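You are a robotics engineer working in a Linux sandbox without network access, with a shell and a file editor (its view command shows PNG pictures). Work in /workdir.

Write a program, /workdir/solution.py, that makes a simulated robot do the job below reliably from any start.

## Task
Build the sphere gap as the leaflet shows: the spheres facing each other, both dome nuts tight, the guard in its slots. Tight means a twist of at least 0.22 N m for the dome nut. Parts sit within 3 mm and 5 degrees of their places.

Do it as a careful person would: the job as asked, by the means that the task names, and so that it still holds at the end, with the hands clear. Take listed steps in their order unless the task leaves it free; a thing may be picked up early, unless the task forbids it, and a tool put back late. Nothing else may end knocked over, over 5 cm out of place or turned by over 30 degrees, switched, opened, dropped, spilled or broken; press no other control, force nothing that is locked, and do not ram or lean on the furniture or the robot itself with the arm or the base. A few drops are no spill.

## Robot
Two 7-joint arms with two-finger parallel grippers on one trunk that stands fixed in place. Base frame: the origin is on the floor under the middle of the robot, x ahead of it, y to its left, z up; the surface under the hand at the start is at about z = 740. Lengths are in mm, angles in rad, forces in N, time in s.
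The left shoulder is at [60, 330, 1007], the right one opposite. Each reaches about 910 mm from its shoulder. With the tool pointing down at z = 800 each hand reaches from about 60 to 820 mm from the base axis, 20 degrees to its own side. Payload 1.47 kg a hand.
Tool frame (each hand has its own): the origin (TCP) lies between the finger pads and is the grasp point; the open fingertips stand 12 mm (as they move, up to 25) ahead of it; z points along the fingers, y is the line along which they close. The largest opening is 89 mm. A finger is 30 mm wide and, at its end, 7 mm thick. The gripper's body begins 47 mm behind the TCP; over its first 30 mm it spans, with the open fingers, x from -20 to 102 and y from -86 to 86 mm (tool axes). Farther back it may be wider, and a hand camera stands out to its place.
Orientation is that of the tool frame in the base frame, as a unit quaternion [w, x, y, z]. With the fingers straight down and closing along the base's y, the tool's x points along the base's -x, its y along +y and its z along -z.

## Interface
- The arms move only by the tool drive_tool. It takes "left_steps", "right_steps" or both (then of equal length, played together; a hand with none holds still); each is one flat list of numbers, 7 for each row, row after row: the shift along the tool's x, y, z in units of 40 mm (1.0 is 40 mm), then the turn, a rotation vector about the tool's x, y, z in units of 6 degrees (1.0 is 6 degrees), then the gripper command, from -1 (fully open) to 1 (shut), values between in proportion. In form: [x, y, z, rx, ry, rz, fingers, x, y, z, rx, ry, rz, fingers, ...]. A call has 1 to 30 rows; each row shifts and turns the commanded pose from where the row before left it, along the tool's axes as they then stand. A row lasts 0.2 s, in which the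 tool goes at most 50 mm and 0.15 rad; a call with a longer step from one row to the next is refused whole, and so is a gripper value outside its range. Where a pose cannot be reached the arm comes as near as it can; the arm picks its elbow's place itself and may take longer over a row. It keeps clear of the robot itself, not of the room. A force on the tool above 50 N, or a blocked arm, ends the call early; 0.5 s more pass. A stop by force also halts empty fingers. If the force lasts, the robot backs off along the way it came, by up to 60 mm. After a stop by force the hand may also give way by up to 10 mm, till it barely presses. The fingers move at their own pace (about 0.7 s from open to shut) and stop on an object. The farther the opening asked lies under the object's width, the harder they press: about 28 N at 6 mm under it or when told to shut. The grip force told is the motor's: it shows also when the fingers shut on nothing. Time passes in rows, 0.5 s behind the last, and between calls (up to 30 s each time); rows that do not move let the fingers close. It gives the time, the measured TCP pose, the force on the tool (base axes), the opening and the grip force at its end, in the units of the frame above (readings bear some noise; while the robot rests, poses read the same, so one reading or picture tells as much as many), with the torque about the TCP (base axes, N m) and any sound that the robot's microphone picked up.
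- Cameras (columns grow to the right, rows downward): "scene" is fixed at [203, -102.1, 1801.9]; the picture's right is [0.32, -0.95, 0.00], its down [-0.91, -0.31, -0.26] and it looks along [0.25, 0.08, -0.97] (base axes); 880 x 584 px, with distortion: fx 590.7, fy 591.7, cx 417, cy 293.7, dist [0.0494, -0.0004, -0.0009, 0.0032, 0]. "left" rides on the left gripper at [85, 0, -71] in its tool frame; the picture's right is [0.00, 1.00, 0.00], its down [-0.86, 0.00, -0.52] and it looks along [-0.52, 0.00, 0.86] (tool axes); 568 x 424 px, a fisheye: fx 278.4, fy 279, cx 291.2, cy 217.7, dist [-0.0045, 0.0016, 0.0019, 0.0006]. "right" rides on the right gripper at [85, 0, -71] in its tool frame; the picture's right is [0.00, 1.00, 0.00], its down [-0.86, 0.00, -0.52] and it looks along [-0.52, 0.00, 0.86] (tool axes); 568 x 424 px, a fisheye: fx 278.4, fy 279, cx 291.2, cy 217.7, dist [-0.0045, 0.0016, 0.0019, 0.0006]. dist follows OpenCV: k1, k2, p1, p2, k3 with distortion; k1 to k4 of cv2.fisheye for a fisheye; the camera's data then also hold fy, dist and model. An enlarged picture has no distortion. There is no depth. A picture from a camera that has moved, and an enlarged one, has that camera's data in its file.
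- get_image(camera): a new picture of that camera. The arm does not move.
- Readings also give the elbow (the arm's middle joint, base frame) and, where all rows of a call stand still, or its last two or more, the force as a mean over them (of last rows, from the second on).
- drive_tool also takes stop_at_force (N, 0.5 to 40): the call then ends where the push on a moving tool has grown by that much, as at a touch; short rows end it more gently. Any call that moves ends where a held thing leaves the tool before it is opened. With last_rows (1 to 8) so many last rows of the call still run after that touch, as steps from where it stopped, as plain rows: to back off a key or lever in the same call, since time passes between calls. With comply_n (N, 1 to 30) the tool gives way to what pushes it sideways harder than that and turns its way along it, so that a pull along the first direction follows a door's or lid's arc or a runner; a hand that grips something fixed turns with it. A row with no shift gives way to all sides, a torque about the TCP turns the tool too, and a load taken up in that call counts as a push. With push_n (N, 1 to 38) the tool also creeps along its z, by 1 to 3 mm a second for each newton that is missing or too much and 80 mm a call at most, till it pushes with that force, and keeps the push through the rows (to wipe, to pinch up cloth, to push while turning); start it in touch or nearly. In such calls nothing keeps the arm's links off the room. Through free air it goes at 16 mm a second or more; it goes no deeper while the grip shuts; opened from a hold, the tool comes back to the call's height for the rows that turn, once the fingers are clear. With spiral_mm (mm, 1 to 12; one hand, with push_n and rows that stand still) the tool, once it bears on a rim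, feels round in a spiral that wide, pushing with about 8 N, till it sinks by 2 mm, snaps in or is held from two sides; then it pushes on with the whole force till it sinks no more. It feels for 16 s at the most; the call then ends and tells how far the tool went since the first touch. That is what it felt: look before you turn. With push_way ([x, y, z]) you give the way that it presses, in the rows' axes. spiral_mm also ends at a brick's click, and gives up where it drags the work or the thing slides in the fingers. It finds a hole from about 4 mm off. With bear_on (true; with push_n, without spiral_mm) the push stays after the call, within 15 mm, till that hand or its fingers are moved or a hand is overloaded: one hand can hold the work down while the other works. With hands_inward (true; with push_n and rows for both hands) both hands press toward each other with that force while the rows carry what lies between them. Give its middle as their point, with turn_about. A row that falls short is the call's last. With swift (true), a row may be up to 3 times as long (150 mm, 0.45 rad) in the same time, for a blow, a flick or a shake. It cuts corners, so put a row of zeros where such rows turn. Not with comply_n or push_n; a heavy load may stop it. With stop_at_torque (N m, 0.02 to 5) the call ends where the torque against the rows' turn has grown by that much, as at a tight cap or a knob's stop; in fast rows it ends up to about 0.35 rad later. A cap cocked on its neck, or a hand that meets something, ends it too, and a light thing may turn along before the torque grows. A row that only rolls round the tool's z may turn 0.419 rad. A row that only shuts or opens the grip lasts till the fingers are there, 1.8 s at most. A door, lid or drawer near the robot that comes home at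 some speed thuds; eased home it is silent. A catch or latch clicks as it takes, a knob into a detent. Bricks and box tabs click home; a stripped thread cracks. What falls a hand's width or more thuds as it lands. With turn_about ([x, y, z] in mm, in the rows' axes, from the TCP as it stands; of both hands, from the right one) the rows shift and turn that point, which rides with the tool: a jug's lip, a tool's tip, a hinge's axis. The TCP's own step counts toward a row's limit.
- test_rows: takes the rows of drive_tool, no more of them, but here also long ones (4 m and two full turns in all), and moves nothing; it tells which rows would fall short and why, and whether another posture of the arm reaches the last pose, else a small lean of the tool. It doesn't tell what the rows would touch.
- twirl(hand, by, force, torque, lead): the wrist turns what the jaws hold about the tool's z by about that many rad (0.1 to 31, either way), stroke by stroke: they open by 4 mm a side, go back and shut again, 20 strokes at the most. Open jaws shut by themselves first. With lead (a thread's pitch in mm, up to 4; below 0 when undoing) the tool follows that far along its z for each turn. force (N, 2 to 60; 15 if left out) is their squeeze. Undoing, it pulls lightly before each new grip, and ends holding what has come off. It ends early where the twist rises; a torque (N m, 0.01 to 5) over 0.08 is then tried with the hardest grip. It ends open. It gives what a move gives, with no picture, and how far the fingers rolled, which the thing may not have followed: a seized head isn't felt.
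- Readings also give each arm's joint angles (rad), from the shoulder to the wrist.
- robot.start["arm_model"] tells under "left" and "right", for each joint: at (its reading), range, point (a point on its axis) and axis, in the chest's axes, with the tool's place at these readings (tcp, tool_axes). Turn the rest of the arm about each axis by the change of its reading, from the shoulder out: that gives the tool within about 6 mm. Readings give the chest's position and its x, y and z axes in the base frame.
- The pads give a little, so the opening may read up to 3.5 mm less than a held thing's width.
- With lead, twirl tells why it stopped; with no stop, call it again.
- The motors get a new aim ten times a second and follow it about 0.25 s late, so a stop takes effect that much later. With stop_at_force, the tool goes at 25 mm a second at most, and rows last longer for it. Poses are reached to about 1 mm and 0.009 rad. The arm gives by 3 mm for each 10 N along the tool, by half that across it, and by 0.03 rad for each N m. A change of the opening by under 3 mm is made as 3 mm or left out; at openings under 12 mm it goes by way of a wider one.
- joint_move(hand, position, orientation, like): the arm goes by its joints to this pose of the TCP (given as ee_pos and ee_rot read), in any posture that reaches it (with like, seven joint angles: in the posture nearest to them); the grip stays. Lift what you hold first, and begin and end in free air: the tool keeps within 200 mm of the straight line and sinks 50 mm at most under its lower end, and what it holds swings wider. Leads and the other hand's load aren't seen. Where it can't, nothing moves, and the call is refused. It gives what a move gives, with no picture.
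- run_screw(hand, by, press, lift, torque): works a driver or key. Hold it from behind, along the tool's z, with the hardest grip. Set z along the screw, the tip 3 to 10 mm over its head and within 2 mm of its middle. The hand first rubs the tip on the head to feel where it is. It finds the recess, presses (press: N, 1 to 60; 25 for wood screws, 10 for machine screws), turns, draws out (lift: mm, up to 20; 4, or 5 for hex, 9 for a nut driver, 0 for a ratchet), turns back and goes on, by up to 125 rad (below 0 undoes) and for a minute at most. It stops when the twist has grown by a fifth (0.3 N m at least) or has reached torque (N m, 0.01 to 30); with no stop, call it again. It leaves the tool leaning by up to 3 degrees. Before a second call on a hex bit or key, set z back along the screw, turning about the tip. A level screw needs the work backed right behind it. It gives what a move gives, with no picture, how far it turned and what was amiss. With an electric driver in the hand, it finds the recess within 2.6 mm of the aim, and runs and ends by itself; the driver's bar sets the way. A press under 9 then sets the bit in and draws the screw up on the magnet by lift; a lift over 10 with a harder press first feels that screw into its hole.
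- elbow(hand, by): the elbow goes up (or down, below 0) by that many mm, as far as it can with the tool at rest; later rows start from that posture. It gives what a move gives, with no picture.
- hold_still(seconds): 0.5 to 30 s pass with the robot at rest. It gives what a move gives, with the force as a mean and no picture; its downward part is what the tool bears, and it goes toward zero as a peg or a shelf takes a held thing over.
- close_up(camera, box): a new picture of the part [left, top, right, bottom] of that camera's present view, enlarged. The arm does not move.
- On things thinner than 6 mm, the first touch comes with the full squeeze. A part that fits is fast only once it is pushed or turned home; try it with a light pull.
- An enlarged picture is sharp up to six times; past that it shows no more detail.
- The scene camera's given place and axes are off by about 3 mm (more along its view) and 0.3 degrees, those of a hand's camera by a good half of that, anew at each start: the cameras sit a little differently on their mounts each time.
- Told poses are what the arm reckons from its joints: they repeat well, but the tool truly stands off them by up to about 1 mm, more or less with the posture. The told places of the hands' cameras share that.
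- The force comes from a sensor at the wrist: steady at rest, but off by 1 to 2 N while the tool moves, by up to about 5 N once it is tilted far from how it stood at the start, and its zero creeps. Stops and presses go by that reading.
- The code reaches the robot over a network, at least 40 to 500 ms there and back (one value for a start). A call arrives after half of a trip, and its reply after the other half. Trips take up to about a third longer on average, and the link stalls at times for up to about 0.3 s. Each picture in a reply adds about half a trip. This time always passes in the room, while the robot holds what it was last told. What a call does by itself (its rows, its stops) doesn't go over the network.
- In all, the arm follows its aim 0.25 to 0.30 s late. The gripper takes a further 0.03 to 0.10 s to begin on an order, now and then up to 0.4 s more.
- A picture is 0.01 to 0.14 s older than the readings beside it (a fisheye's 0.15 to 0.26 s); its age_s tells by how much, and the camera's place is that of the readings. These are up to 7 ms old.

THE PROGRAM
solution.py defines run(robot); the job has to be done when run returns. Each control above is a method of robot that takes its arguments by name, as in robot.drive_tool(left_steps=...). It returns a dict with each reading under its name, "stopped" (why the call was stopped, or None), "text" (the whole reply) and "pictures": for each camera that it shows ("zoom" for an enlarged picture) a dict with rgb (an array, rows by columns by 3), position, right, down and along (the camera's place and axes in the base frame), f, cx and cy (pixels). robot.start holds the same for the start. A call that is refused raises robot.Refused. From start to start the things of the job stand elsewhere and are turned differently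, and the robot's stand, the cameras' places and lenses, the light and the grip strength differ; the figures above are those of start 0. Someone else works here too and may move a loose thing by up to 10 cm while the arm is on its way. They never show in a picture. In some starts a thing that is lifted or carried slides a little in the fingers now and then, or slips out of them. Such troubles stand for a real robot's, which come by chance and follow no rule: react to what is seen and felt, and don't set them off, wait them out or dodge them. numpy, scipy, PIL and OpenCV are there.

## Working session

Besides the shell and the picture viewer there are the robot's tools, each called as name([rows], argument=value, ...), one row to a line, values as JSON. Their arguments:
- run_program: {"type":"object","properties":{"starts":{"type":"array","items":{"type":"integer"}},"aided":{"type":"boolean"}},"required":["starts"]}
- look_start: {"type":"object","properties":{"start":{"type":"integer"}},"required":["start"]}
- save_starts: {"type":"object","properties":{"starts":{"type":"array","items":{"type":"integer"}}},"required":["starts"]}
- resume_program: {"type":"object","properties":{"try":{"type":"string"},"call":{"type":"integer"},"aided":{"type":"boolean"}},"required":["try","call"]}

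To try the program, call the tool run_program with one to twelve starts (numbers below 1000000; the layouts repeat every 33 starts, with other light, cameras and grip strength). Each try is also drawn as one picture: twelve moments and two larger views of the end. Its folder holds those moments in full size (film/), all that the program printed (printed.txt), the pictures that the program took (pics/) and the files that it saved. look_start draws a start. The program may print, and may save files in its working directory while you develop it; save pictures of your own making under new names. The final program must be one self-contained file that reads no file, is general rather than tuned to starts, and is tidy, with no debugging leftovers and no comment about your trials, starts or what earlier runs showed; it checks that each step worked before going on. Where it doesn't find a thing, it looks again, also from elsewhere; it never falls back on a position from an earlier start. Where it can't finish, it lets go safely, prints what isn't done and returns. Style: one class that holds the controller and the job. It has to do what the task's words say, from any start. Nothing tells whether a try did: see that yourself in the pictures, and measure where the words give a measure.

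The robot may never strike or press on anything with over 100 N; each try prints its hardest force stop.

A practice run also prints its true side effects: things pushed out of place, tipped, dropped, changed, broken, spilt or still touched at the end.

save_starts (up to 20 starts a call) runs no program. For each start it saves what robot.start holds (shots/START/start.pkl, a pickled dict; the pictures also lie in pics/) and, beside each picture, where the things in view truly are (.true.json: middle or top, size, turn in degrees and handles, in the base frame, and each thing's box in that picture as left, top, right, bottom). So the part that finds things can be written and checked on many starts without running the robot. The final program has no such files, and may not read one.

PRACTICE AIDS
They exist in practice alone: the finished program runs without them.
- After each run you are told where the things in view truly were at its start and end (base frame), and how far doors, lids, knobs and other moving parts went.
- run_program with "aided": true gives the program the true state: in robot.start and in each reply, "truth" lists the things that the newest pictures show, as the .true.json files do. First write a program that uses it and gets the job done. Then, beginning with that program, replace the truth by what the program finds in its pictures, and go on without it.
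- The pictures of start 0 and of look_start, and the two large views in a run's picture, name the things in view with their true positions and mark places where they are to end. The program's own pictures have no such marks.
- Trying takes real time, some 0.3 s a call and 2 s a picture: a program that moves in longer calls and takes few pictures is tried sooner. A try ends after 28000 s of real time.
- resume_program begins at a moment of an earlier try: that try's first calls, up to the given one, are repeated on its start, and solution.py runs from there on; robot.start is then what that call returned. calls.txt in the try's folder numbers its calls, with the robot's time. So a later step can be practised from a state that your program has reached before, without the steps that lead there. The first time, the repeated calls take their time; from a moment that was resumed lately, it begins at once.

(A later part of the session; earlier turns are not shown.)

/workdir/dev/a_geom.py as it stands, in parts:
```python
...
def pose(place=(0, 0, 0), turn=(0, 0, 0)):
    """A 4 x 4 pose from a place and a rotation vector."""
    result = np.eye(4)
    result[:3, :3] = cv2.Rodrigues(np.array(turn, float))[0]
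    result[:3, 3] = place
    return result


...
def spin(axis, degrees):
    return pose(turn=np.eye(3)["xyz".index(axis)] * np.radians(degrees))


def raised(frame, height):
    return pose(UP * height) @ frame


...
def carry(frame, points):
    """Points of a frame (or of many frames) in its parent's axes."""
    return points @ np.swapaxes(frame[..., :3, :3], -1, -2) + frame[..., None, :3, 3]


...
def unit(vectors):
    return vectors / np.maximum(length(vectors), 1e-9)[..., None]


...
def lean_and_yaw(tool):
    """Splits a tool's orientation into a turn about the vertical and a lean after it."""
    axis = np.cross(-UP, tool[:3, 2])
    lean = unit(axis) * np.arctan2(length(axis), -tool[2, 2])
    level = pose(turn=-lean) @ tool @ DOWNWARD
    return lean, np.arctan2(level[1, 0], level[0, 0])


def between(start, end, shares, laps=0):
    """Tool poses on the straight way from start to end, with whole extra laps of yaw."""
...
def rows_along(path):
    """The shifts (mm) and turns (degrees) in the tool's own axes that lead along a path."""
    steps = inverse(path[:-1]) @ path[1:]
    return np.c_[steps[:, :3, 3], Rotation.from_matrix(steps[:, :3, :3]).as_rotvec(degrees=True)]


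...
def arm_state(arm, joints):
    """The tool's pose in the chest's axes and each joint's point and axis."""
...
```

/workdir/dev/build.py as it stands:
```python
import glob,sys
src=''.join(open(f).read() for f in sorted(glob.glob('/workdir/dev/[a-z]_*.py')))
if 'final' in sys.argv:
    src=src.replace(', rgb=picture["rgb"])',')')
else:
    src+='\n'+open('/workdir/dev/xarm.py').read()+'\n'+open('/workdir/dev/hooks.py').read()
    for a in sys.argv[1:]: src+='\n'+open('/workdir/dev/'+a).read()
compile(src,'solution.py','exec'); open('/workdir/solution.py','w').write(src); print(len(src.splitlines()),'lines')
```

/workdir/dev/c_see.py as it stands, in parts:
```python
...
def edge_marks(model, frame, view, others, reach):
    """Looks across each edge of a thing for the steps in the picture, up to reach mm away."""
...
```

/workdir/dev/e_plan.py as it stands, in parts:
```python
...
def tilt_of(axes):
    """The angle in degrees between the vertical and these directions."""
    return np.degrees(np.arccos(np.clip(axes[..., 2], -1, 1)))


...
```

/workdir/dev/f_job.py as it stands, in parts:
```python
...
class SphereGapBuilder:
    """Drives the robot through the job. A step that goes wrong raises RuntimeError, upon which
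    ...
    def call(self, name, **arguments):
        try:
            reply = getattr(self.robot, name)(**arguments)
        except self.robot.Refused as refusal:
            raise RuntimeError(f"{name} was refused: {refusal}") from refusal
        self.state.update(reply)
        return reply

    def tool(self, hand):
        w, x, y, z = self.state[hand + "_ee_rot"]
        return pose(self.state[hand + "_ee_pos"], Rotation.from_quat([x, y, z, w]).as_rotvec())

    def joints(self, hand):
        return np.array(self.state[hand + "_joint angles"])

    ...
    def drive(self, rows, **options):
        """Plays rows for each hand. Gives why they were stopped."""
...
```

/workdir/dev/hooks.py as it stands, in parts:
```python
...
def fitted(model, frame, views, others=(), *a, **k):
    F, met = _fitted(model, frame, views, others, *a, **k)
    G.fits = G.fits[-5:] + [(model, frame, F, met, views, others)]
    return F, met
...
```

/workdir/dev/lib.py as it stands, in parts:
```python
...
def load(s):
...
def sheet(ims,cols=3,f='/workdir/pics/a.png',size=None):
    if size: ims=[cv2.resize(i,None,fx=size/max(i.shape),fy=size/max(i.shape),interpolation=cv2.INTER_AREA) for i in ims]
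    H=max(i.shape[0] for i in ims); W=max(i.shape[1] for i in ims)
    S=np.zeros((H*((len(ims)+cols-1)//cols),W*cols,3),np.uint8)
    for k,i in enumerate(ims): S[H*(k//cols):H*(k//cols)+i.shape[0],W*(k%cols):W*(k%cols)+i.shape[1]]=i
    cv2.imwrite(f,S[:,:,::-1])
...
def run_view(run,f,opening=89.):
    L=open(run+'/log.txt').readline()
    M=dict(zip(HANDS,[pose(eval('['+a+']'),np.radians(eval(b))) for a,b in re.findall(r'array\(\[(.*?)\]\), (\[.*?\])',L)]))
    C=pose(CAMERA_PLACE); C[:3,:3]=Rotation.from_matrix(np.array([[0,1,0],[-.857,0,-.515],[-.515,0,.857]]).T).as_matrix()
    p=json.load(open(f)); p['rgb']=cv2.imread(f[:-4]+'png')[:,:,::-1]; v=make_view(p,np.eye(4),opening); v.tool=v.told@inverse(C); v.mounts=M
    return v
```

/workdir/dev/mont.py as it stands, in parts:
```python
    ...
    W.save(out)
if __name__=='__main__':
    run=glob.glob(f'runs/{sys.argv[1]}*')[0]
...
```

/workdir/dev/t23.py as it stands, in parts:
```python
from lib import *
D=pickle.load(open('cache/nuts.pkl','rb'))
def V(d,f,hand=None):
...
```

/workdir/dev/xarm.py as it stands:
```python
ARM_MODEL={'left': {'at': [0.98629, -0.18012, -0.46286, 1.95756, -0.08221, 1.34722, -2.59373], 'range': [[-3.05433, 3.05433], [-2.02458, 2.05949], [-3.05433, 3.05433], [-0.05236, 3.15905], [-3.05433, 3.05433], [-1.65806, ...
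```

resume_program(try="026_start337", call=84)

```text
start 337: the program ran to its end; ended at 170 s after 3 calls; force stops 0; side effects: gap nut0 is still touched; picture: runs/028_start337/film.png
truly, at the start (base frame, mm): electrode post middle [326.0, 183.0, 802.0], turned -29.0 degrees; sphere electrode middle [347.0, 55.0, 757.0], turned -10.0 degrees; electrode post middle [399.0, -23.0, 802.0], turned 148.0 degrees; sphere electrode middle [442.0, 180.0, 757.0], turned 23.0 degrees; spark guard middle [523.0, -260.0, 824.0], turned 20.0 degrees; dome nut middle [572.0, 68.0, 752.0], turned -111.0 degrees; dome nut middle [322.0, -75.0, 752.0], turned -179.0 degrees; electrode holder middle [470.0, 272.0, 760.0], turned -90.0 degrees; arrester housing middle [510.0, -370.0, 791.0], turned -90.0 degrees; varistor middle [390.0, -350.0, 751.0], turned -90.0 degrees; leaflet middle [718.0, 38.0, 873.0], turned -87.0 degrees; varistor middle [390.0, -420.0, 751.0], turned -90.0 degrees; varistor middle [510.0, -470.0, 751.0], turned -90.0 degrees; varistor middle [390.0, -490.0, 751.0], turned -90.0 degrees
truly, at the end (base frame, mm): electrode post middle [326.0, 183.0, 802.0], turned -29.0 degrees; sphere electrode middle [347.0, 55.0, 757.0], turned -10.0 degrees; electrode post middle [399.0, -23.0, 802.0], turned 148.0 degrees; sphere electrode middle [325.0, -174.0, 756.0], turned -2.0 degrees; spark guard middle [523.0, -260.0, 824.0], turned 20.0 degrees; dome nut middle [472.0, -159.0, 757.0], turned 162.0 degrees; dome nut middle [322.0, -75.0, 752.0], turned -179.0 degrees; varistor middle [390.0, -350.0, 751.0], turned -90.0 degrees; arrester housing middle [510.0, -370.0, 791.0], turned -90.0 degrees; varistor middle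 [390.0, -420.0, 751.0], turned -90.0 degrees; leaflet middle [718.0, 38.0, 873.0], turned -87.0 degrees; varistor middle [510.0, -470.0, 751.0], turned -90.0 degrees; electrode holder middle [470.0, 272.0, 760.0], turned -90.0 degrees
{'stopped': "stopped in row 11 (right hand): the force on the tool changed by as much as was asked; the commanded pose now lies on the row's line, as far along as the tool got", 't': 169.7, 'left_ee_pos': [342.1, 379.9, 1075.3], 'left_ee_rot': [0.002, 0.545, 0.838, 0.001], 'left_force': [0.2, 0.0, 0.0], 'left_wrist_torque': [-0.01, 0.03, 0.0], 'left_gripper_width': 88.8, 'left_finger_force': 0.0, 'left_joint angles': [0.956, -0.969, -0.654, 2.264, -0.532, 1.707, 2.452], 'left_elbow': [-38.9, 526.0, 1207.1], 'right_ee_pos': [470.2, -158.8, 784.2], 'right_ee_rot': [-0.001, 0.133, 0.991, -0.002], 'right_force': [0.1, -0.2, 0.3], 'right_wrist_torque': [-0.02, -0.01, 0.01], 'right_gripper_width': 23.5, 'right_finger_force': 28.0, 'right_joint angles': [1.169, 0.335, -0.759, 2.323, 0.401, 0.613, -2.772], 'right_elbow': [145.2, -222.0, 1270.8], "right joints allow a turn about the tool's z of": [6.283, -0.349], 'chest position': [0.1, -0.0, 1007.2], 'chest axes': [[1.0, 0.0, 0.0], [0.0, 1.0, 0.0], [0.0, 0.0, 1.0]], 'stopped in row 11 (right hand)': "the force on the tool changed by as much as was asked; the commanded pose now lies on the row's line, as far along as the tool got"}
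```

```bash
cd /workdir; sed -n 88,116p runs/026_start345/calls.txt | tr '\n' ';'; cat > solution.py <<'EOF'
import numpy as np
def run(robot):
    def show(tag, s):
        print(tag, s['t'], s['right_ee_pos'], s['right_joint angles'], s['right_elbow'], s.get('stopped'))
    s = robot.start
    show('start', s)
    try:
        r = robot.joint_move(hand='right', position=s['right_ee_pos'], orientation=s['right_ee_rot'], like=[0.9, -0.65, -0.65, 2.2, -0.4, 1.55, 2.3])
        show('jm', r)
    except robot.Refused as e:
        print('refused', e)
    for k in range(2):
        r = robot.elbow(hand='right', by=150); show('elbow', r); print(r['text'][:300])
EOF
```

```text
88 175.0 s close_up;89 177.0 s drive_tool;90 179.8 s drive_tool;91 179.9 s close_up;92 181.1 s drive_tool;93 182.0 s drive_tool;94 184.6 s drive_tool;95 191.4 s drive_tool;96 193.5 s drive_tool;97 194.5 s drive_tool;98 195.6 s drive_tool;99 196.5 s drive_tool;100 197.5 s drive_tool;101 205.0 s drive_tool;102 206.7 s drive_tool;103 206.9 s get_image;104 207.3 s get_image;105 210.3 s drive_tool;106 210.6 s get_image;107 210.9 s get_image;108 214.1 s drive_tool;109 214.3 s get_image;110 214.6 s get_image;111 217.9 s drive_tool;112 218.1 s get_image;113 218.4 s get_image;114 220.9 s drive_tool;115 242.7 s test_rows;116 250.2 s drive_tool;
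```

resume_program(try="026_start345", call=115)

```text
start 345: the program ran to its end; ended at 248 s after 3 calls; force stops 0; side effects: none; picture: runs/029_start345/film.png
truly, at the start (base frame, mm): electrode post middle [269.0, 172.0, 802.0], turned 48.0 degrees; sphere electrode middle [367.0, -112.0, 767.0], turned -137.0 degrees; electrode post middle [248.0, -7.0, 802.0], turned -62.0 degrees; sphere electrode middle [370.0, 21.0, 757.0], turned -170.0 degrees; spark guard middle [430.0, -395.0, 824.0], turned 17.0 degrees; dome nut middle [519.0, -64.0, 752.0], turned -150.0 degrees; dome nut middle [279.0, -319.0, 752.0], turned 162.0 degrees; electrode holder middle [396.0, 107.0, 760.0], turned -93.0 degrees; leaflet middle [663.0, -130.0, 873.0], turned -90.0 degrees; arrester housing middle [460.0, -520.0, 791.0], turned -90.0 degrees; varistor middle [340.0, -500.0, 751.0], turned -90.0 degrees; varistor middle [340.0, -570.0, 751.0], turned -90.0 degrees; varistor middle [460.0, -620.0, 751.0], turned -90.0 degrees; varistor middle [340.0, -640.0, 751.0], turned -90.0 degrees
truly, at the end (base frame, mm): electrode post middle [269.0, 172.0, 802.0], turned 48.0 degrees; sphere electrode middle [279.0, -144.0, 757.0], turned -101.0 degrees; electrode post middle [248.0, -7.0, 802.0], turned -62.0 degrees; sphere electrode middle [359.0, -291.0, 757.0], turned 160.0 degrees; spark guard middle [430.0, -395.0, 824.0], turned 17.0 degrees; dome nut middle [525.0, -10.0, 752.0], turned -150.0 degrees; dome nut middle [279.0, -319.0, 752.0], turned 162.0 degrees; varistor middle [340.0, -500.0, 751.0], turned -90.0 degrees; arrester housing middle [460.0, -520.0, 791.0], turned -90.0 degrees; varistor middle [340.0, -570.0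, 751.0], turned -90.0 degrees; electrode holder middle [396.0, 107.0, 760.0], turned -93.0 degrees; varistor middle [340.0, -640.0, 751.0], turned -90.0 degrees; varistor middle [460.0, -620.0, 751.0], turned -90.0 degrees
start 242.7 [291.1, -450.3, 1075.4] [0.88, -1.189, -0.653, 2.281, -0.628, 1.899, 2.365] [-79.1, -548.0, 1154.9] None
jm 244.7 [291.0, -450.3, 1075.2] [0.586, -1.009, -0.588, 2.311, -0.49, 1.74, 2.147] [-110.9, -479.0, 1200.1] None
elbow 246.4 [291.1, -449.9, 1075.5] [-0.225, -0.752, -0.164, 2.346, -0.11, 1.55, 1.646] [-99.9, -301.9, 1256.0] None
t: 246.4
left_ee_pos: [299.3, 226.2, 1074.8]
left_ee_rot: [0.001, 0.544, 0.839, 0.001]
left_force: [0.0, 0.0, -0.1]
left_wrist_torque: [-0.01, -0.02, -0.01]
left_gripper_width: 88.8
left_finger_force: 0.1
left_joint angles: [1.15, -0.871, -0.445, 2.34, -0.337, 1.618, 2.826]
left_elbow: [1.0, 516.2, 
elbow 247.4 [291.0, -450.1, 1075.9] [-0.222, -0.754, -0.166, 2.346, -0.112, 1.552, 1.648] [-101.1, -303.0, 1256.0] None
t: 247.4
left_ee_pos: [299.2, 226.1, 1074.8]
left_ee_rot: [0.001, 0.544, 0.839, 0.001]
left_force: [0.0, -0.2, 0.0]
left_wrist_torque: [0.01, -0.03, -0.01]
left_gripper_width: 88.8
left_finger_force: 0.1
left_joint angles: [1.15, -0.873, -0.445, 2.34, -0.337, 1.618, 2.826]
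left_elbow: [1.0, 516.2, 1
```

```bash
cd /workdir && cat > dev/x11.py <<'EOF'
def run(robot):
    robot.start.setdefault('arm_model', ARM_MODEL)
    s = SphereGapBuilder(robot); h = 'right'; arm = s.arms[h]
    def show(tag): print(tag, 'yaw %.0f' % np.degrees(lean_and_yaw(s.tool(h))[1]), s.joints(h).round(2).tolist(), s.state[h + '_elbow'])
    rest = s.tool(h)
    goal = pose((525, -10, 975)) @ DOWNWARD
    for lift in (False, True):
        for end, laps in ((goal, None), (raised(goal, -90), 0), (goal, 0), (rest, None)):
            way = leg(arm, s.joints(h), s.tool(h), end)
            print('leg laps', way.laps, 'predicted', way.joints.round(2).tolist(), carry(arm.chest, arm_state(arm, way.joints)[1])[3])
            n = 37 if laps is None else 4
            rows = rows_along(between(s.tool(h), end, np.linspace(0, 1, n + 1), way.laps))
            for k in range(0, n, 10):
                s.drive({h: rows[k:k + 10]}); show('  ')
                if lift and s.state[h + '_elbow'][2] < 1200:
                    s.call('elbow', hand=h, by=200); show('  up')
        s.call("joint_move", hand=h, position=robot.start[h + "_ee_pos"], orientation=robot.start[h + "_ee_rot"], like=robot.start[h + '_joint angles']); show('reset')
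EOF
python3 build.py x11.py
```

```text
python3.13: can't open file '/workdir/build.py': [Errno 2] No such file or directory
```

resume_program(try="026_start345", call=115)

```text
start 345: the program ran to its end; ended at 248 s after 3 calls; force stops 0; side effects: none; picture: runs/030_start345/film.png
truly, at the start (base frame, mm): electrode post middle [269.0, 172.0, 802.0], turned 48.0 degrees; sphere electrode middle [367.0, -112.0, 767.0], turned -137.0 degrees; electrode post middle [248.0, -7.0, 802.0], turned -62.0 degrees; sphere electrode middle [370.0, 21.0, 757.0], turned -170.0 degrees; spark guard middle [430.0, -395.0, 824.0], turned 17.0 degrees; dome nut middle [519.0, -64.0, 752.0], turned -150.0 degrees; dome nut middle [279.0, -319.0, 752.0], turned 162.0 degrees; electrode holder middle [396.0, 107.0, 760.0], turned -93.0 degrees; leaflet middle [663.0, -130.0, 873.0], turned -90.0 degrees; arrester housing middle [460.0, -520.0, 791.0], turned -90.0 degrees; varistor middle [340.0, -500.0, 751.0], turned -90.0 degrees; varistor middle [340.0, -570.0, 751.0], turned -90.0 degrees; varistor middle [460.0, -620.0, 751.0], turned -90.0 degrees; varistor middle [340.0, -640.0, 751.0], turned -90.0 degrees
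truly, at the end (base frame, mm): electrode post middle [269.0, 172.0, 802.0], turned 48.0 degrees; sphere electrode middle [279.0, -144.0, 757.0], turned -101.0 degrees; electrode post middle [248.0, -7.0, 802.0], turned -62.0 degrees; sphere electrode middle [359.0, -291.0, 757.0], turned 160.0 degrees; spark guard middle [430.0, -395.0, 824.0], turned 17.0 degrees; dome nut middle [525.0, -10.0, 752.0], turned -150.0 degrees; dome nut middle [279.0, -319.0, 752.0], turned 162.0 degrees; varistor middle [340.0, -500.0, 751.0], turned -90.0 degrees; arrester housing middle [460.0, -520.0, 791.0], turned -90.0 degrees; varistor middle [340.0, -570.0, 751.0], turned -90.0 degrees; electrode holder middle [396.0, 107.0, 760.0], turned -93.0 degrees; varistor middle [340.0, -640.0, 751.0], turned -90.0 degrees; varistor middle [460.0, -620.0, 751.0], turned -90.0 degrees
start 242.7 [291.1, -450.3, 1075.4] [0.88, -1.189, -0.653, 2.281, -0.628, 1.899, 2.365] [-79.1, -548.0, 1154.9] None
jm 244.7 [291.0, -450.3, 1075.2] [0.586, -1.009, -0.588, 2.311, -0.49, 1.74, 2.147] [-110.9, -479.0, 1200.1] None
elbow 246.4 [291.1, -449.9, 1075.5] [-0.225, -0.752, -0.164, 2.346, -0.11, 1.55, 1.646] [-99.9, -301.9, 1256.0] None
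t: 246.4
left_ee_pos: [299.3, 226.2, 1074.8]
left_ee_rot: [0.001, 0.544, 0.839, 0.001]
left_force: [0.0, 0.0, -0.1]
left_wrist_torque: [-0.01, -0.02, -0.01]
left_gripper_width: 88.8
left_finger_force: 0.1
left_joint angles: [1.15, -0.871, -0.445, 2.34, -0.337, 1.618, 2.826]
left_elbow: [1.0, 516.2, 
elbow 247.4 [291.0, -450.1, 1075.9] [-0.222, -0.754, -0.166, 2.346, -0.112, 1.552, 1.648] [-101.1, -303.0, 1256.0] None
t: 247.4
left_ee_pos: [299.2, 226.1, 1074.8]
left_ee_rot: [0.001, 0.544, 0.839, 0.001]
left_force: [0.0, -0.2, 0.0]
left_wrist_torque: [0.01, -0.03, -0.01]
left_gripper_width: 88.8
left_finger_force: 0.1
left_joint angles: [1.15, -0.873, -0.445, 2.34, -0.337, 1.618, 2.826]
left_elbow: [1.0, 516.2, 1
```

```bash
cd /workdir/dev && python3 build.py x11.py
```

```text
1800 lines
```

resume_program(try="026_start345", call=115)

```text
start 345: the program ran to its end; ended at 297 s after 23 calls; force stops 0; side effects: none; picture: runs/031_start345/film.png
truly, at the start (base frame, mm): electrode post middle [269.0, 172.0, 802.0], turned 48.0 degrees; sphere electrode middle [367.0, -112.0, 767.0], turned -137.0 degrees; electrode post middle [248.0, -7.0, 802.0], turned -62.0 degrees; sphere electrode middle [370.0, 21.0, 757.0], turned -170.0 degrees; spark guard middle [430.0, -395.0, 824.0], turned 17.0 degrees; dome nut middle [519.0, -64.0, 752.0], turned -150.0 degrees; dome nut middle [279.0, -319.0, 752.0], turned 162.0 degrees; electrode holder middle [396.0, 107.0, 760.0], turned -93.0 degrees; leaflet middle [663.0, -130.0, 873.0], turned -90.0 degrees; arrester housing middle [460.0, -520.0, 791.0], turned -90.0 degrees; varistor middle [340.0, -500.0, 751.0], turned -90.0 degrees; varistor middle [340.0, -570.0, 751.0],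 turned -90.0 degrees; varistor middle [460.0, -620.0, 751.0], turned -90.0 degrees; varistor middle [340.0, -640.0, 751.0], turned -90.0 degrees
truly, at the end (base frame, mm): electrode post middle [269.0, 172.0, 802.0], turned 48.0 degrees; sphere electrode middle [279.0, -144.0, 757.0], turned -101.0 degrees; electrode post middle [248.0, -7.0, 802.0], turned -62.0 degrees; sphere electrode middle [359.0, -291.0, 757.0], turned 160.0 degrees; spark guard middle [430.0, -395.0, 824.0], turned 17.0 degrees; dome nut middle [525.0, -10.0, 752.0], turned -150.0 degrees; dome nut middle [279.0, -319.0, 752.0], turned 162.0 degrees; varistor middle [340.0, -500.0, 751.0], turned -90.0 degrees; arrester housing middle [460.0, -520.0, 791.0], turned -90.0 degrees; varistor middle [340.0, -570.0, 751.0], turned -90.0 degrees; electrode holder middle [396.0, 107.0, 760.0], turned -93.0 degrees; varistor middle [340.0, -640.0, 751.0], turned -90.0 degrees; varistor middle [460.0, -620.0, 751.0], turned -90.0 degrees
] [ 345.7 -365.  1083.1]
   yaw 145 [1.47, -1.23, -0.77, 2.28, -0.75, 1.88, 1.49] [69.0, -596.0, 1139.8]
   yaw -135 [2.05, -1.29, -0.96, 2.12, -0.98, 1.9, 0.43] [223.1, -553.0, 1118.0]
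   yaw -56 [2.54, -1.35, -1.12, 1.82, -1.22, 1.94, -0.84] [318.0, -450.8, 1092.8]
   yaw -0 [2.85, -1.36, -1.21, 1.51, -1.37, 1.94, -1.85] [345.1, -363.9, 1086.1]
leg laps 0 predicted [2.78, -1.5, -1.31, 1.67, -1.47, 1.82, -1.82] [ 350.5 -385.8 1040.5]
   yaw -0 [2.78, -1.49, -1.32, 1.67, -1.47, 1.81, -1.82] [349.9, -386.1, 1042.1]
leg laps 0 predicted [2.84, -1.36, -1.21, 1.52, -1.36, 1.93, -1.84] [ 344.9 -366.5 1085.5]
   yaw -0 [2.84, -1.36, -1.22, 1.52, -1.36, 1.92, -1.85] [343.9, -367.0, 1087.0]
leg laps -1 predicted [0.87, -1.18, -0.65, 2.28, -0.62, 1.89, 2.36] [ -80.9 -545.2 1156.8]
   yaw -79 [2.4, -1.34, -1.08, 1.92, -1.16, 1.93, -0.44] [298.0, -485.1, 1098.1]
   yaw -159 [1.89, -1.26, -0.91, 2.17, -0.91, 1.89, 0.77] [184.1, -573.0, 1126.0]
   yaw 122 [1.3, -1.22, -0.72, 2.28, -0.7, 1.89, 1.77] [24.0, -591.0, 1145.1]
   yaw 66 [0.9, -1.18, -0.65, 2.27, -0.63, 1.9, 2.37] [-75.1, -549.1, 1157.0]
reset yaw 66 [0.79, -1.13, -0.64, 2.29, -0.59, 1.84, 2.29] [-92.0, -527.1, 1170.0]
leg laps 1 predicted [2.83, -1.31, -1.26, 1.52, -1.32, 1.89, -1.85] [ 341.1 -369.  1097. ]
   yaw 145 [1.38, -1.15, -0.77, 2.29, -0.7, 1.81, 1.42] [48.1, -584.0, 1161.0]
  up yaw 145 [0.46, -0.68, -0.34, 2.36, -0.21, 1.44, 0.82] [-62.2, -410.1, 1266.0]
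   yaw -135 [0.9, -0.39, -0.5, 2.22, -0.18, 1.28, -0.3] [37.1, -399.0, 1296.0]
   yaw -56 [1.07, 0.04, -0.57, 1.92, 0.02, 1.19, -1.68] [111.9, -294.1, 1298.0]
   yaw 0 [1.01, 0.35, -0.48, 1.61, 0.17, 1.23, -2.65] [158.0, -220.0, 1266.0]
leg laps 0 predicted [1.0, 0.43, -0.46, 1.77, 0.22, 1.0, -2.68] [ 168.  -204.7 1254.4]
   yaw -0 [1.01, 0.44, -0.47, 1.76, 0.23, 1.0, -2.69] [168.1, -201.9, 1253.1]
leg laps 0 predicted [1.02, 0.34, -0.5, 1.62, 0.17, 1.22, -2.65] [ 155.3 -222.1 1267.4]
   yaw -0 [1.0, 0.35, -0.47, 1.61, 0.16, 1.22, -2.65] [157.8, -223.1, 1267.0]
leg laps -1 predicted [-0.03, -0.79, -0.29, 2.34, -0.2, 1.57, 1.76] [-112.1 -339.9 1249.5]
   yaw -79 [1.09, -0.11, -0.6, 2.04, -0.07, 1.19, -1.24] [91.0, -334.0, 1302.9]
   yaw -159 [0.8, -0.51, -0.46, 2.29, -0.22, 1.32, 0.07] [6.1, -419.1, 1285.9]
   yaw 122 [0.32, -0.74, -0.32, 2.38, -0.2, 1.48, 1.12] [-87.0, -396.9, 1257.0]
   yaw 66 [-0.04, -0.78, -0.28, 2.35, -0.19, 1.56, 1.74] [-111.0, -338.0, 1251.1]
reset yaw 66 [0.78, -1.12, -0.64, 2.3, -0.58, 1.83, 2.29] [-93.0, -525.1, 1172.0]
```

```bash
cd /workdir/dev && cat t10.py par.sh t18.py; timeout 200 python3 t22.py | awk '{print $1,$2,$(NF-2)}' | tr '\n' ';' | cut -c1-3000
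```

```text
from lib import *
exec(open('/workdir/dev/xarm.py').read())
args=sys.argv[1:]
SS=ALL[int(args[0][1])::2] if args[0][0]=='p' else [int(a) for a in args]
class Fake(SphereGapBuilder):
    def __init__(s,found):
        st={'chest position':[0,0,1007],'chest axes':np.eye(3),'arm_model':ARM_MODEL,'left_gripper_width':89,'right_gripper_width':89}
        super().__init__(Record(start=st)); s.q={h:s.arms[h].zero for h in HANDS}
        s.T={h:s.arms[h].chest@s.arms[h].tool for h in HANDS}
        s.things=[thing(k,F@spin('z',180*(k=='base' and F[1,0]<0)),k not in STEPS) for k,F in found]; s.base=s.things[0]
        for t in s.things: settle(t)
        for st in SURVEY+((-150,340,294),):
            for h in HANDS:
                G=resting_pose(h,s.base.frame[:3,3],s.arms[h],*st); l=leg(s.arms[h],s.q[h],s.T[h],G)
                if l is None: print('survey leg fails',h,st); continue
                s.q[h],s.T[h]=l.joints,G
    def np(s,k):
        try: return s.next_plan(k)
        except RuntimeError: return None
    def in_reach(s,h,l): return True
    def tool(s,h): return s.T[h]
    def joints(s,h): return s.q[h]
for s in SS:
    g=Fake(pickle.load(open(f'cache/found{s}.pkl','rb'))); out=f'{s} '; t0=time.time()
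    for n in range(12):
        k=g.still_to_do()
        if k is None: break
        p=g.np(k)
        if p is None: out+=f'NO PLAN {k}'; break
        t1=tilt_of(-(p.part.frame@p.grip.tool)[:3,2]); t2=tilt_of(-(p.option.frame@p.grip.tool)[:3,2])
        out+=('' if p.seating else '*')+f'{p.part.kind[0]}{p.hand[0].upper()}{p.cost:.0f}'+(f'({t1:.0f}/{t2:.0f})' if max(t1,t2)>13 else '')+(f'w{p.grip.width:.0f}' if p.grip.width!=GRIPS[p.part.kind][0][1] else '')+('!' if g.care<1 else '')+' '
        p.part.frame=p.option.frame; p.part.fixed=p.seating; p.part.tight=True
    print(out,'%.0fs'%(time.time()-t0),flush=True)
cd /workdir/dev; export OMP_NUM_THREADS=1 OPENBLAS_NUM_THREADS=1; python3 $1 p0 > o0.txt 2>&1 & python3 $1 p1 > o1.txt 2>&1; wait; sort -n o0.txt o1.txt
exec(open('t10.py').read().split('for s in SS:')[0].replace("SS=ALL[int(args[0][1])::2] if args[0][0]=='p' else [int(a) for a in args]",''))
what,seed0,n=args[0],int(args[1]),int(args[2])
def build_until(g,kind):
    for k,c in STEPS.items():
        for i in range(c):
            if k==kind and i==c-1-(g.first and c>1): return
            p=[t for t in g.things if t.kind==k and not t.fixed][0]; p.frame=open_seats(k,g.base,g.things)[0].frame; p.fixed=p.tight=True
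RESTS={'post':[(85,0),(85,90),(88,40)],'guard':[(90,90),(90,0)],'nut':[(107,0),(146,0)],'electrode':[(86,0)]}
for seed in range(seed0,seed0+n):
    R=np.random.default_rng(seed); s=ALL[R.integers(33)]; g=Fake(pickle.load(open(f'cache/found{s}.pkl','rb'))); g.first=R.random()<.5; build_until(g,what)
    p=[t for t in g.things if t.kind==what and not t.fixed][0]; t,r=RESTS[what][R.integers(len(RESTS[what]))]; home=middle_of(p)
    sc=scenery(g.others(p)+[thing('next bench',g.base.frame,True)])
    while True:
        F=spin('z',R.uniform(0,360))@spin('y',t)@spin('z',r); F=pose(-carry(F,p.shape.middle[None])[0])@F
        F=pose((*(home[:2]+R.normal(size=2)*70),TABLE-carry(F,p.shape.skin)[:,2].min()))@F
        rel=carry(F,p.shape.middle[None])[0]-g.base.frame[:3,3]
        if gaps(p.shape.solids,F,sc)[:-1].min()>2 and -205<rel[0]<200 and abs(rel[1])<330: break
    p.frame=F; out=f'{seed} L{s} {what}{t}/{r} rel{rel[:2].round()} '; t0=time.time()
    for i in range(6):
        if g.still_to_do()!=what: break
        q=g.np(what)
        if q is None: out+='NO PLAN'; pickle.dump([(t.kind,t.frame,t.fixed) for t in g.things],open(f'cache/fail_{what}{seed}.pkl','wb')); break
        t1=tilt_of(-(q.part.frame@q.grip.tool)[:3,2]); t2=tilt_of(-(q.option.frame@q.grip.tool)[:3,2])
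        out+=('' if q.seating else '*')+f'{q.part.kind[0]}{q.hand[0].upper()}{q.cost:.0f}'+(f'({t1:.0f}/{t2:.0f})' if max(t1,t2)>13 else '')+f'w{q.grip.width:.0f}'+('!' if g.care<1 else '')+' '
        q.part.frame=q.option.frame if q.part.kind!='nut' or q.seating or tilt_of(q.option.frame[:3,2])>50 else pose((*q.option.frame[:2,3],740)); q.part.fixed=q.seating; q.part.tight=True
    print(out,'%.0fs'%(time.time()-t0),flush=True)
019_start102 /181_zoom.json 156;019_start102 /285_zoom.json 250;019_start102 /312_zoom.json 276;019_start104 /199_zoom.json 172;019_start104 /292_zoom.json 256;019_start112 /176_zoom.json 147;019_start112 /268_zoom.json 231;019_start126 /176_zoom.json 147;019_start126 /211_zoom.json 228;020_start108 /247_zoom.json 217;020_start108 /343_zoom.json 308;020_start108 /376_zoom.json 339;020_start108 /402_zoom.json 364;020_start108 /435_zoom.json 395;020_start117 /177_zoom.json 151;020_start117 /282_zoom.json 247;020_start117 /310_zoom.json 272;020_start123 /281_zoom.json 248;020_start123 /395_zoom.json 355;020_start130 /217_zoom.json 185;020_start130 /320_zoom.json 281;020_start130 /323_zoom.json 305;/020_start99 /260_zoom.json 226;/020_start99 /347_zoom.json 306;/020_start99 /373_zoom.json 331;022_start100 /424_zoom.json 355;022_start100 /468_zoom.json 396;022_start100 /633_zoom.json 556;022_start100 /695_zoom.json 612;022_start100 /815_zoom.json 722;022_start100 /928_zoom.json 831;022_start100 /956_zoom.json 858;022_start100 /995_zoom.json 895;022_start100 1003_zoom.json 902;022_start100 1036_zoom.json 933;022_start100 1044_zoom.json 940;022_start101 /363_zoom.json 317;022_start101 /411_zoom.json 354;022_start101 /509_zoom.json 445;022_start101 /537_zoom.json 471;022_start101 /569_zoom.json 496;022_start101 /595_zoom.json 521;022_start110 /032_zoom.json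 26;022_start110 /334_zoom.json 289;022_start110 /431_zoom.json 375;022_start110 /475_zoom.json 413;022_start110 /521_zoom.json 452;022_start110 /549_zoom.json 479;022_start110 /576_zoom.json 504;022_start111 /341_zoom.json 295;022_start111 /383_zoom.json 334;022_start111 /487_zoom.json 433;026_start334 /186_zoom.json 154;026_start334 /221_zoom.json 184;026_start334 /329_zoom.json 284;026_start336 /222_zoom.json 185;026_start336 /322_zoom.json 277;026_start337 /088_zoom.json 70;026_start337 /299_zoom.json 258;026_start337 /308_zoom.json 265;026_start337 /444_zoom.json 387;026_start337 /495_zoom.json 435;026_start337 /504_zoom.json 442;026_start337 /515_zoom.json 450;026_start337 /563_zoom.json 496;026_start337 /573_zoom.json 503;026_start337 /582_zoom.json 510;026_start337 /591_zoom.json 517;026_start337 /651_zoom.json 568;026_start337 /664_zoom.json 575;026_start337 /705_zoom.json 613;026_start337 /745_zoom.json 651;026_start337 /755_zoom.json 658;026_start337 /803_zoom.json 704;026_start337 /813_zoom.json 712;026_start337 /863_zoom.json 760;026_start344 /278_zoom.json 237;026_start344 /373_zoom.json 325;026_start345 /109_zoom.json 85;026_start345 /145_zoom.json 115;026_start345 /324_zoom.json 276;026_start345 /430_zoom.json 376;026_start352 /346_zoom.json 294;026_start352 /377_zoom.json 322;026_start352 /470_zoom.json 410;
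```

```bash
cd /workdir/dev && cat > t27.py <<'EOF'
from lib import *
D=pickle.load(open('cache/nuts.pkl','rb')); ims=[]
for i,d in enumerate(D):
    im=cv2.resize(cv2.imread(d['zoom'][:-4]+'png')[:,:,::-1],(140,140),interpolation=cv2.INTER_AREA).copy()
    cv2.putText(im,'%d %s'%(i,d['true'][0] if d['true'] else ''),(2,14),0,0.5,(255,0,0),2); cv2.putText(im,'%.0f'%d['mid'][2],(2,134),0,0.45,(0,0,255),1); ims.append(im)
sheet(ims,12)
EOF
timeout 200 python3 t27.py
```

```text
(no output)
```

View /workdir/pics/a.png

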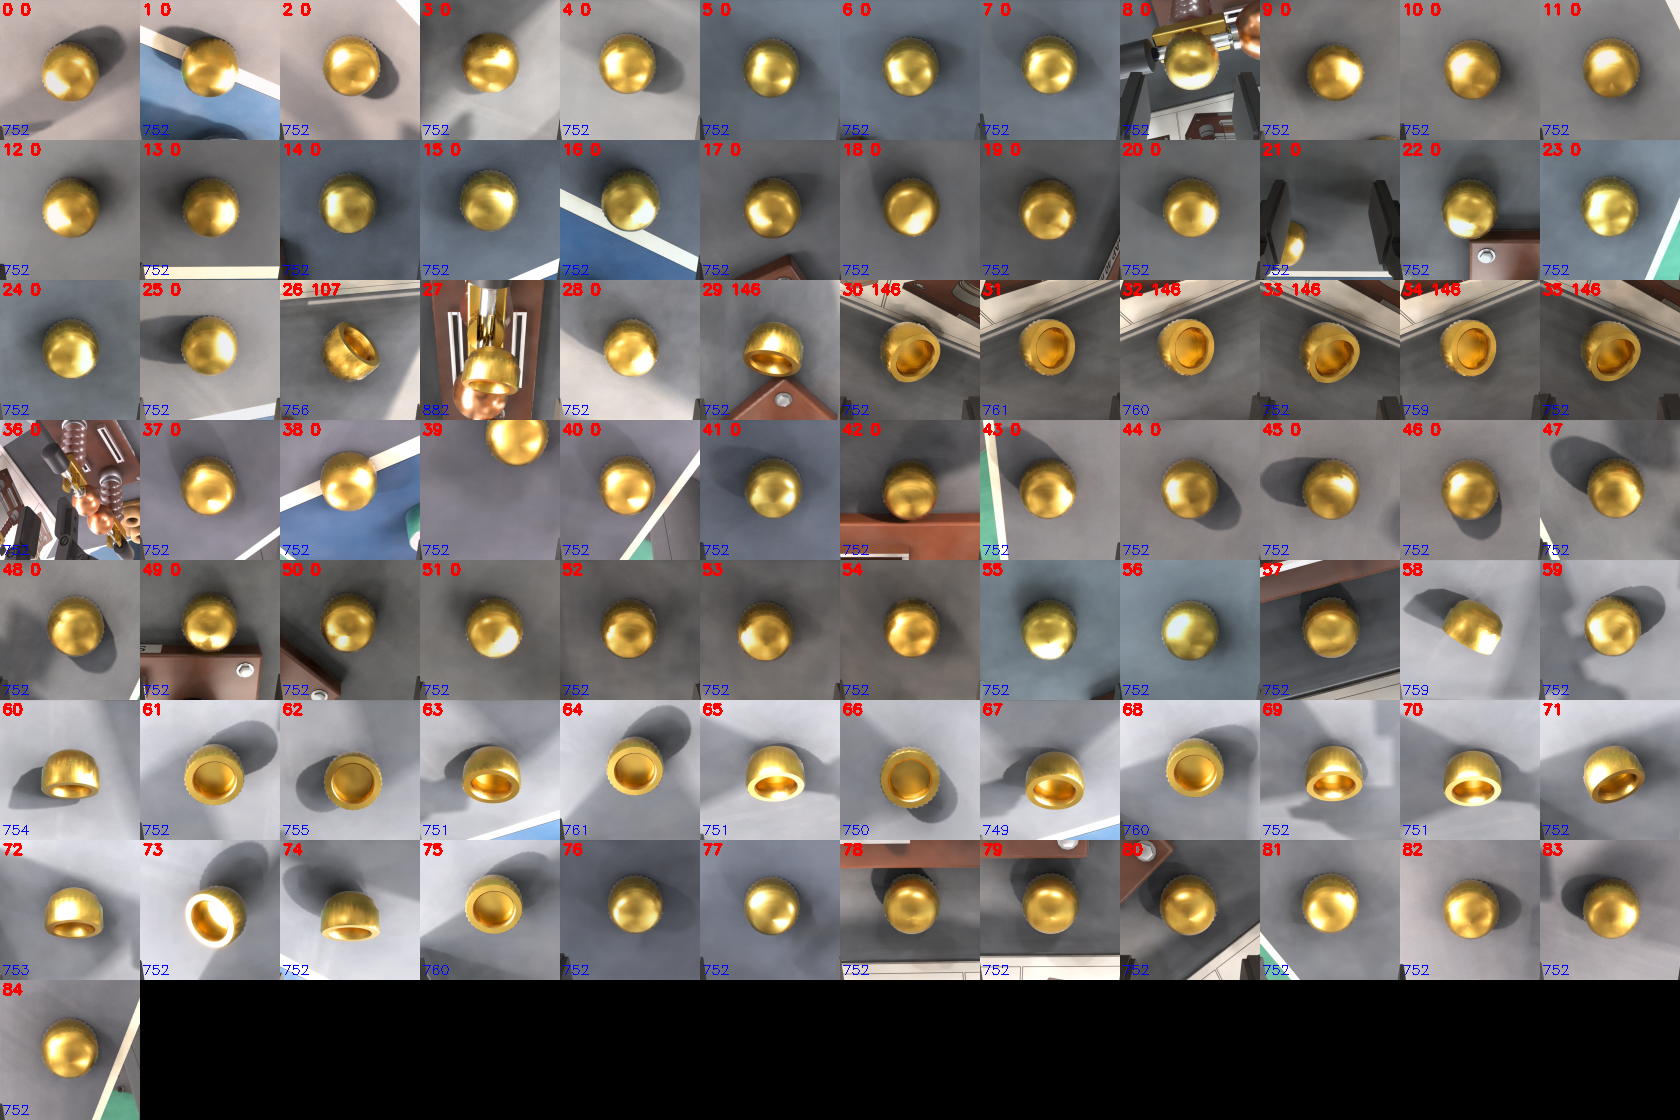

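```bash
cd /workdir/dev && cat > t28.py <<'EOF'
from lib import *
D=pickle.load(open('cache/nuts.pkl','rb')); M=SHAPES['nut']
LAB={26:107,29:146,30:146,31:146,32:146,33:146,34:146,35:146,58:107,60:107,71:146,72:146,73:146,74:146,**{k:178 for k in (61,62,63,64,65,66,67,68,69,70,75)}}
SKIP={8,21,27,36,39}
def V(d):
    v=run_view(d['run'],d['zoom'],53.); v.camera=v.told@v.mounts[d['hand']]; v.side=d['hand']; return v
def score(F,view,tol,faint):
    v=Record(**{**vars(view),'faint':faint}); l=edge_marks(M,F,v,(),2.0)
    if l is None: return 0,0
    s=(l.strength*np.exp(-0.5*(l.offsets/tol)**2)).max(1)
    return s@l.weights/l.weights.sum(), (s-0.4)@l.weights/100
if __name__=='__main__':
  part=int(sys.argv[1][1]); out={}
  for i,d in list(enumerate(D))[part::2]:
    if i in SKIP: continue
    t0=time.time(); z=V(d); view=Record(**{**vars(z),'faint':2.5*z.faint,'tones':cv2.GaussianBlur(z.tones,(0,0),1.5)}); mid=np.array(d['mid']); ray=unit(mid-z.camera[:3,3]); T=[]
    for tilt,step,lean in ((0,360,0.003),(107,20,0.15),(146,24,0.15),(180,360,0.1)):
        for yaw in range(0,360,step):
            R=spin('z',yaw)@spin('y',tilt)@pose(-M.middle); h=TABLE-carry(R,M.skin)[:,2].min(); p=mid+ray*(h-mid[2])/ray[2]
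            for off in ([(0,0,0)] if step<360 else [(0,0,0),(3,0,0),(-3,0,0),(0,3,0),(0,-3,0)]):
                pv=pose(p+off); F,met=fitted(M,pv@R,[view],(),7,(5,5,1,lean,lean,lean),pv)
                T.append((tilt,F,met,[score(F,view,t,f*z.faint) for t in (0.3,0.6) for f in (1.5,3,5)]))
    out[i]=T; print(i,'%.1f'%(time.time()-t0),flush=True)
  pickle.dump(out,open(f'cache/way{part}.pkl','wb'))
EOF
timeout 560 sh par.sh t28.py | tail -3
cat > t29.py <<'EOF'
from t28 import *
O={**pickle.load(open('cache/way0.pkl','rb')),**pickle.load(open('cache/way1.pkl','rb'))}
fs={'met':lambda t:t[2]}
for k,n in enumerate([(t,f) for t in (0.3,0.6) for f in (1.5,3,5)]):
    fs['mean%s'%(n,)]=lambda t,k=k:t[3][k][0]; fs['sum%s'%(n,)]=lambda t,k=k:t[3][k][1]
for name,f in fs.items():
    up=[];tip=[];bad=[]
    for i,T in O.items():
        a=max(f(t) for t in T if t[0]==0); b=max((t for t in T if t[0]),key=f); m=f(b)-a
        (tip if i in LAB else up).append(m)
        if i in LAB and abs(tilt_of(b[1][:3,2])-LAB[i])>12: bad.append((i,LAB[i],int(tilt_of(b[1][:3,2]))))
    print(name,'upright max',np.sort(up)[-3:],'tipped min',np.sort(tip)[:3],'wrong',bad)
EOF
timeout 100 python3 t29.py
```

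```text
82 0.7
83 0.7
84 0.7
met upright max [-0.06 -0.04 -0.04] tipped min [0.03 0.09 0.09] wrong [(32, 146, 171), (34, 146, 171), (31, 146, 160), (65, 178, 126)]
mean(0.3, 1.5) upright max [-0.1  -0.09 -0.06] tipped min [0.03 0.11 0.15] wrong [(34, 146, 160), (31, 146, 160), (65, 178, 116), (73, 146, 128)]
sum(0.3, 1.5) upright max [-0.16 -0.16 -0.14] tipped min [0.04 0.18 0.39] wrong [(34, 146, 160), (31, 146, 160), (65, 178, 116), (73, 146, 128)]
mean(0.3, 3) upright max [-0.04 -0.04 -0.03] tipped min [0.02 0.08 0.1 ] wrong [(32, 146, 159), (34, 146, 160), (31, 146, 160), (65, 178, 116)]
sum(0.3, 3) upright max [0.   0.01 0.04] tipped min [-0.03  0.14  0.2 ] wrong [(32, 146, 171), (34, 146, 160), (31, 146, 160), (65, 178, 116), (67, 178, 106)]
mean(0.3, 5) upright max [-0.02 -0.02  0.  ] tipped min [0.01 0.05 0.06] wrong [(32, 146, 171), (34, 146, 160), (68, 178, 147), (31, 146, 160), (61, 178, 144), (65, 178, 116), (75, 178, 146)]
sum(0.3, 5) upright max [0.13 0.13 0.16] tipped min [0.03 0.11 0.12] wrong [(30, 146, 96), (32, 146, 171), (34, 146, 160), (68, 178, 147), (70, 178, 115), (29, 146, 95), (31, 146, 160), (33, 146, 96), (35, 146, 96), (61, 178, 144), (65, 178, 126), (67, 178, 106), (69, 178, 124), (71, 146, 93), (73, 146, 105), (75, 178, 146)]
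mean(0.6, 1.5) upright max [-0.12 -0.12 -0.11] tipped min [-0.    0.09  0.11] wrong [(32, 146, 172), (34, 146, 160), (31, 146, 160), (65, 178, 126)]
sum(0.6, 1.5) upright max [-0.24 -0.22 -0.2 ] tipped min [0.09 0.16 0.29] wrong [(73, 146, 163)]
mean(0.6, 3) upright max [-0.05 -0.05 -0.03] tipped min [0.02 0.06 0.06] wrong [(32, 146, 171), (34, 146, 160), (68, 178, 145), (31, 146, 160), (61, 178, 144), (65, 178, 126), (75, 178, 146)]
sum(0.6, 3) upright max [-0.03 -0.02 -0.  ] tipped min [0.06 0.13 0.14] wrong [(32, 146, 171), (34, 146, 160), (31, 146, 160), (61, 178, 144), (65, 178, 126)]
mean(0.6, 5) upright max [-0.02 -0.02  0.  ] tipped min [0.02 0.03 0.04] wrong [(30, 146, 168), (32, 146, 171), (34, 146, 160), (64, 178, 146), (68, 178, 145), (31, 146, 171), (61, 178, 144), (75, 178, 146)]
sum(0.6, 5) upright max [0.1  0.11 0.14] tipped min [-0.02  0.1   0.11] wrong [(30, 146, 168), (32, 146, 171), (34, 146, 160), (64, 178, 146), (68, 178, 145), (29, 146, 95), (31, 146, 171), (33, 146, 96), (35, 146, 96), (61, 178, 144), (65, 178, 126), (67, 178, 106), (75, 178, 146)]
```

```bash
cd /workdir/dev && cat > t30.py <<'EOF'
from t28 import *
def trials(d,z,fm,blur,lean0,offs):
    view=Record(**{**vars(z),'faint':fm*z.faint,'tones':cv2.GaussianBlur(z.tones,(0,0),blur)}); mid=np.array(d['mid']); ray=mid-z.camera[:3,3]; T=[]
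    for tilt,step,lean in ((0,72,0.003),(107,20,lean0),(146,20,lean0),(180,72,lean0)):
        for yaw in range(0,360,step):
          for off in offs if step<72 else (0,3):
            R=spin('z',yaw)@spin('y',tilt)@pose(-M.middle); h=TABLE-carry(R,M.skin)[:,2].min(); p=mid+ray*(h-mid[2])/ray[2]
            pv=pose(p)@spin('z',yaw)@pose((off,0,0)); F,met=fitted(M,pose(pv[:3,3])@R,[view],(),7,(5,5,1,lean,lean,0.2 if tilt%180 else lean),pv)
            T.append((tilt,F,met))
    return T
CONF=[(1.5,1.5,0.03,(0,)),(1.5,1.5,0.03,(-2,2)),(1,1.5,0.03,(0,)),(2,1.5,0.03,(0,)),(1.5,1,0.03,(0,)),(1.5,2.2,0.03,(0,))]
part=int(sys.argv[1][1])
for c in CONF[part::2]:
    up=[];tip=[];bad=[]; t0=time.time()
    for i,d in enumerate(D):
        if i in SKIP or (i not in LAB and i%2): continue
        T=trials(d,V(d),*c); a=max(t[2] for t in T if t[0]==0); b=max((t for t in T if t[0]),key=lambda t:t[2]); (tip if i in LAB else up).append(b[2]-a)
        if i in LAB and abs(tilt_of(b[1][:3,2])-LAB[i])>12: bad.append((i,LAB[i],int(tilt_of(b[1][:3,2]))))
    print(c,'upright max',np.sort(up)[-3:],'tipped min',np.sort(tip)[:3],'wrong',bad,'%.0fs'%(time.time()-t0),flush=True)
EOF
timeout 560 sh par.sh t30.py
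```

```text
(1, 1.5, 0.03, (0,)) upright max [-0.17 -0.16 -0.16] tipped min [0.1  0.14 0.15] wrong [] 21s
(1.5, 1, 0.03, (0,)) upright max [-0.16 -0.15 -0.15] tipped min [0.11 0.14 0.14] wrong [] 20s
(1.5, 1.5, 0.03, (-2, 2)) upright max [-0.13 -0.13 -0.13] tipped min [0.1  0.12 0.12] wrong [] 35s
(1.5, 1.5, 0.03, (0,)) upright max [-0.14 -0.13 -0.13] tipped min [0.1  0.12 0.12] wrong [] 23s
(1.5, 2.2, 0.03, (0,)) upright max [-0.11 -0.1  -0.1 ] tipped min [0.08 0.09 0.1 ] wrong [] 19s
(2, 1.5, 0.03, (0,)) upright max [-0.1  -0.1  -0.09] tipped min [0.09 0.1  0.1 ] wrong [] 20s
```

```bash
cd /workdir && python3 - <<'EOF'
import cv2,numpy as np,glob
ims=[cv2.imread(glob.glob(f'runs/026_start{s}/ov{n:03d}_*')[0])[:,-420:] for s,n in ((334,23),(344,25),(352,19),(352,41))]
cv2.imwrite('pics/a.png',np.hstack(ims))
EOF
grep -B3 -A6 "TROUBLE" runs/026_start344/log.txt | cut -c1-420 | grep -v unwound; grep -B3 -A3 "TROUBLE" runs/026_start352/log.txt | cut -c1-330 | grep -v unwound | head -9
```

```text
 172  252  573  seated electrode#[539.7 161.1 867. ] t90 y-90 ov024 d[-0.4  0.1 -0.3] r[ 0.7  0.  -0.1] met 0.70 n2 
 176  255  581  glance g0.50 e0.56 n0.59 n0.67
 176  255  588 PLAN seat right electrode[ 379.  -110.5  757.1] t85 y-80 -> [539.7  14.6 867.6] cost 2.4 care 1.0 w24 open 44 depth 9 tilt 5/1 yaw -80/89
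 179  267  598 TROUBLE in confirm the electrode is not where it was ov025 d[ 0.  -0.4  0.1] r[-0.2 -0.1 -0.5] met 0.26 n1
 202  303  677 survey base[539.5  89.6 756.6] t0 y90; post#[539.4 165.5 817.9] t0 y90; post#[539.6  14.7 818.6] t0 y89; electrode#[539.7 161.1 867. ] t90 y-90; leaflet[751.9  89.8 872.3] t29 y-90; holder[520.2 324.1 760. ] t0 y-83; guard[ 474.3 -139.8  823.8] t0 y85; electrode[ 378.  -108.1  756.7] t87 y-80; nut[399.   38.6 751.9] t0 y-150; nut[ 589.3 -156.   751.9] t0 y-75
 202  303  700 PLAN seat right electrode[ 378.  -108.1  756.7] t87 y-80 -> [539.7  14.6 867.6] cost 2.3 care 1.0 w24 open 44 depth 9 tilt 3/1 yaw 100/-91
 205  323  707  confirm 0.8 ov027 d[ 0.4 -0.4  0. ] r[-0.4 -0.   0.2] met 0.52 n9 fresh 0.54 
 208  327  712  confirm 1.6 ov028 d[0.5 0.3 0.2] r[-1.1 -0.2 -0.3] met 0.55 n2 fresh 0.53 
 212  331  717  pick True width 24.1 [-0.1, 0.1, 0.1] 
 136  246  546  confirm 12.7 ov018 d[ 2.8  0.4 -3.4] r[  4.1 -10.    3. ] met 0.39 n3 fresh 0.30 
 140  255  561  glance g0.51 p0.42 e0.59 e0.54 n0.61 n0.63
 140  255  581 PLAN PARK right post[ 371.8 -110.4  761.1] t85 y83 -> [ 369.1 -110.2  740. ] cost 11.7 care 1.0 w38 open 58 depth 9 tilt 40/45 yaw -96/-103
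 143  273  593 TROUBLE in confirm the post is not where it was ov019 d[ 0.  -0.2  0. ] r[-0.2 -0.1  0.4] met 0.26 n1
 167  311  703 survey base[489.2 -10.3 756.6] t0 y90; post#[489.2 -86.1 818. ] t0 y90; leaflet[713.6 -25.2 873.4] t29 y-88; holder[482.3 225.5 760. ] t0 y-94; guard[ 551.4 -270.7  823.8] t0 y-132; post[ 374.4 -111.   759.4] t90 y80; electrode[348.8 129.5 757. ] t85 y140; electrode[330.5   8.6 757.8] t85 y-100; nut[ 328.2 -199.2 
 167  311  724 PLAN PARK right post[ 374.4 -111.   759.4] t90 y80 -> [ 369.1 -110.2  740. ] cost 14.1 care 1.0 w38 open 58 depth 6 tilt 45/45 yaw 80/88
 170  343  732  confirm 0.7 ov021 d[ 0.1  0.5 -0.1] r[0.3 0.  0.1] met 0.58 n3 fresh 0.51 
--
 291  533 1063  glance g0.53 n0.62 n0.64
```

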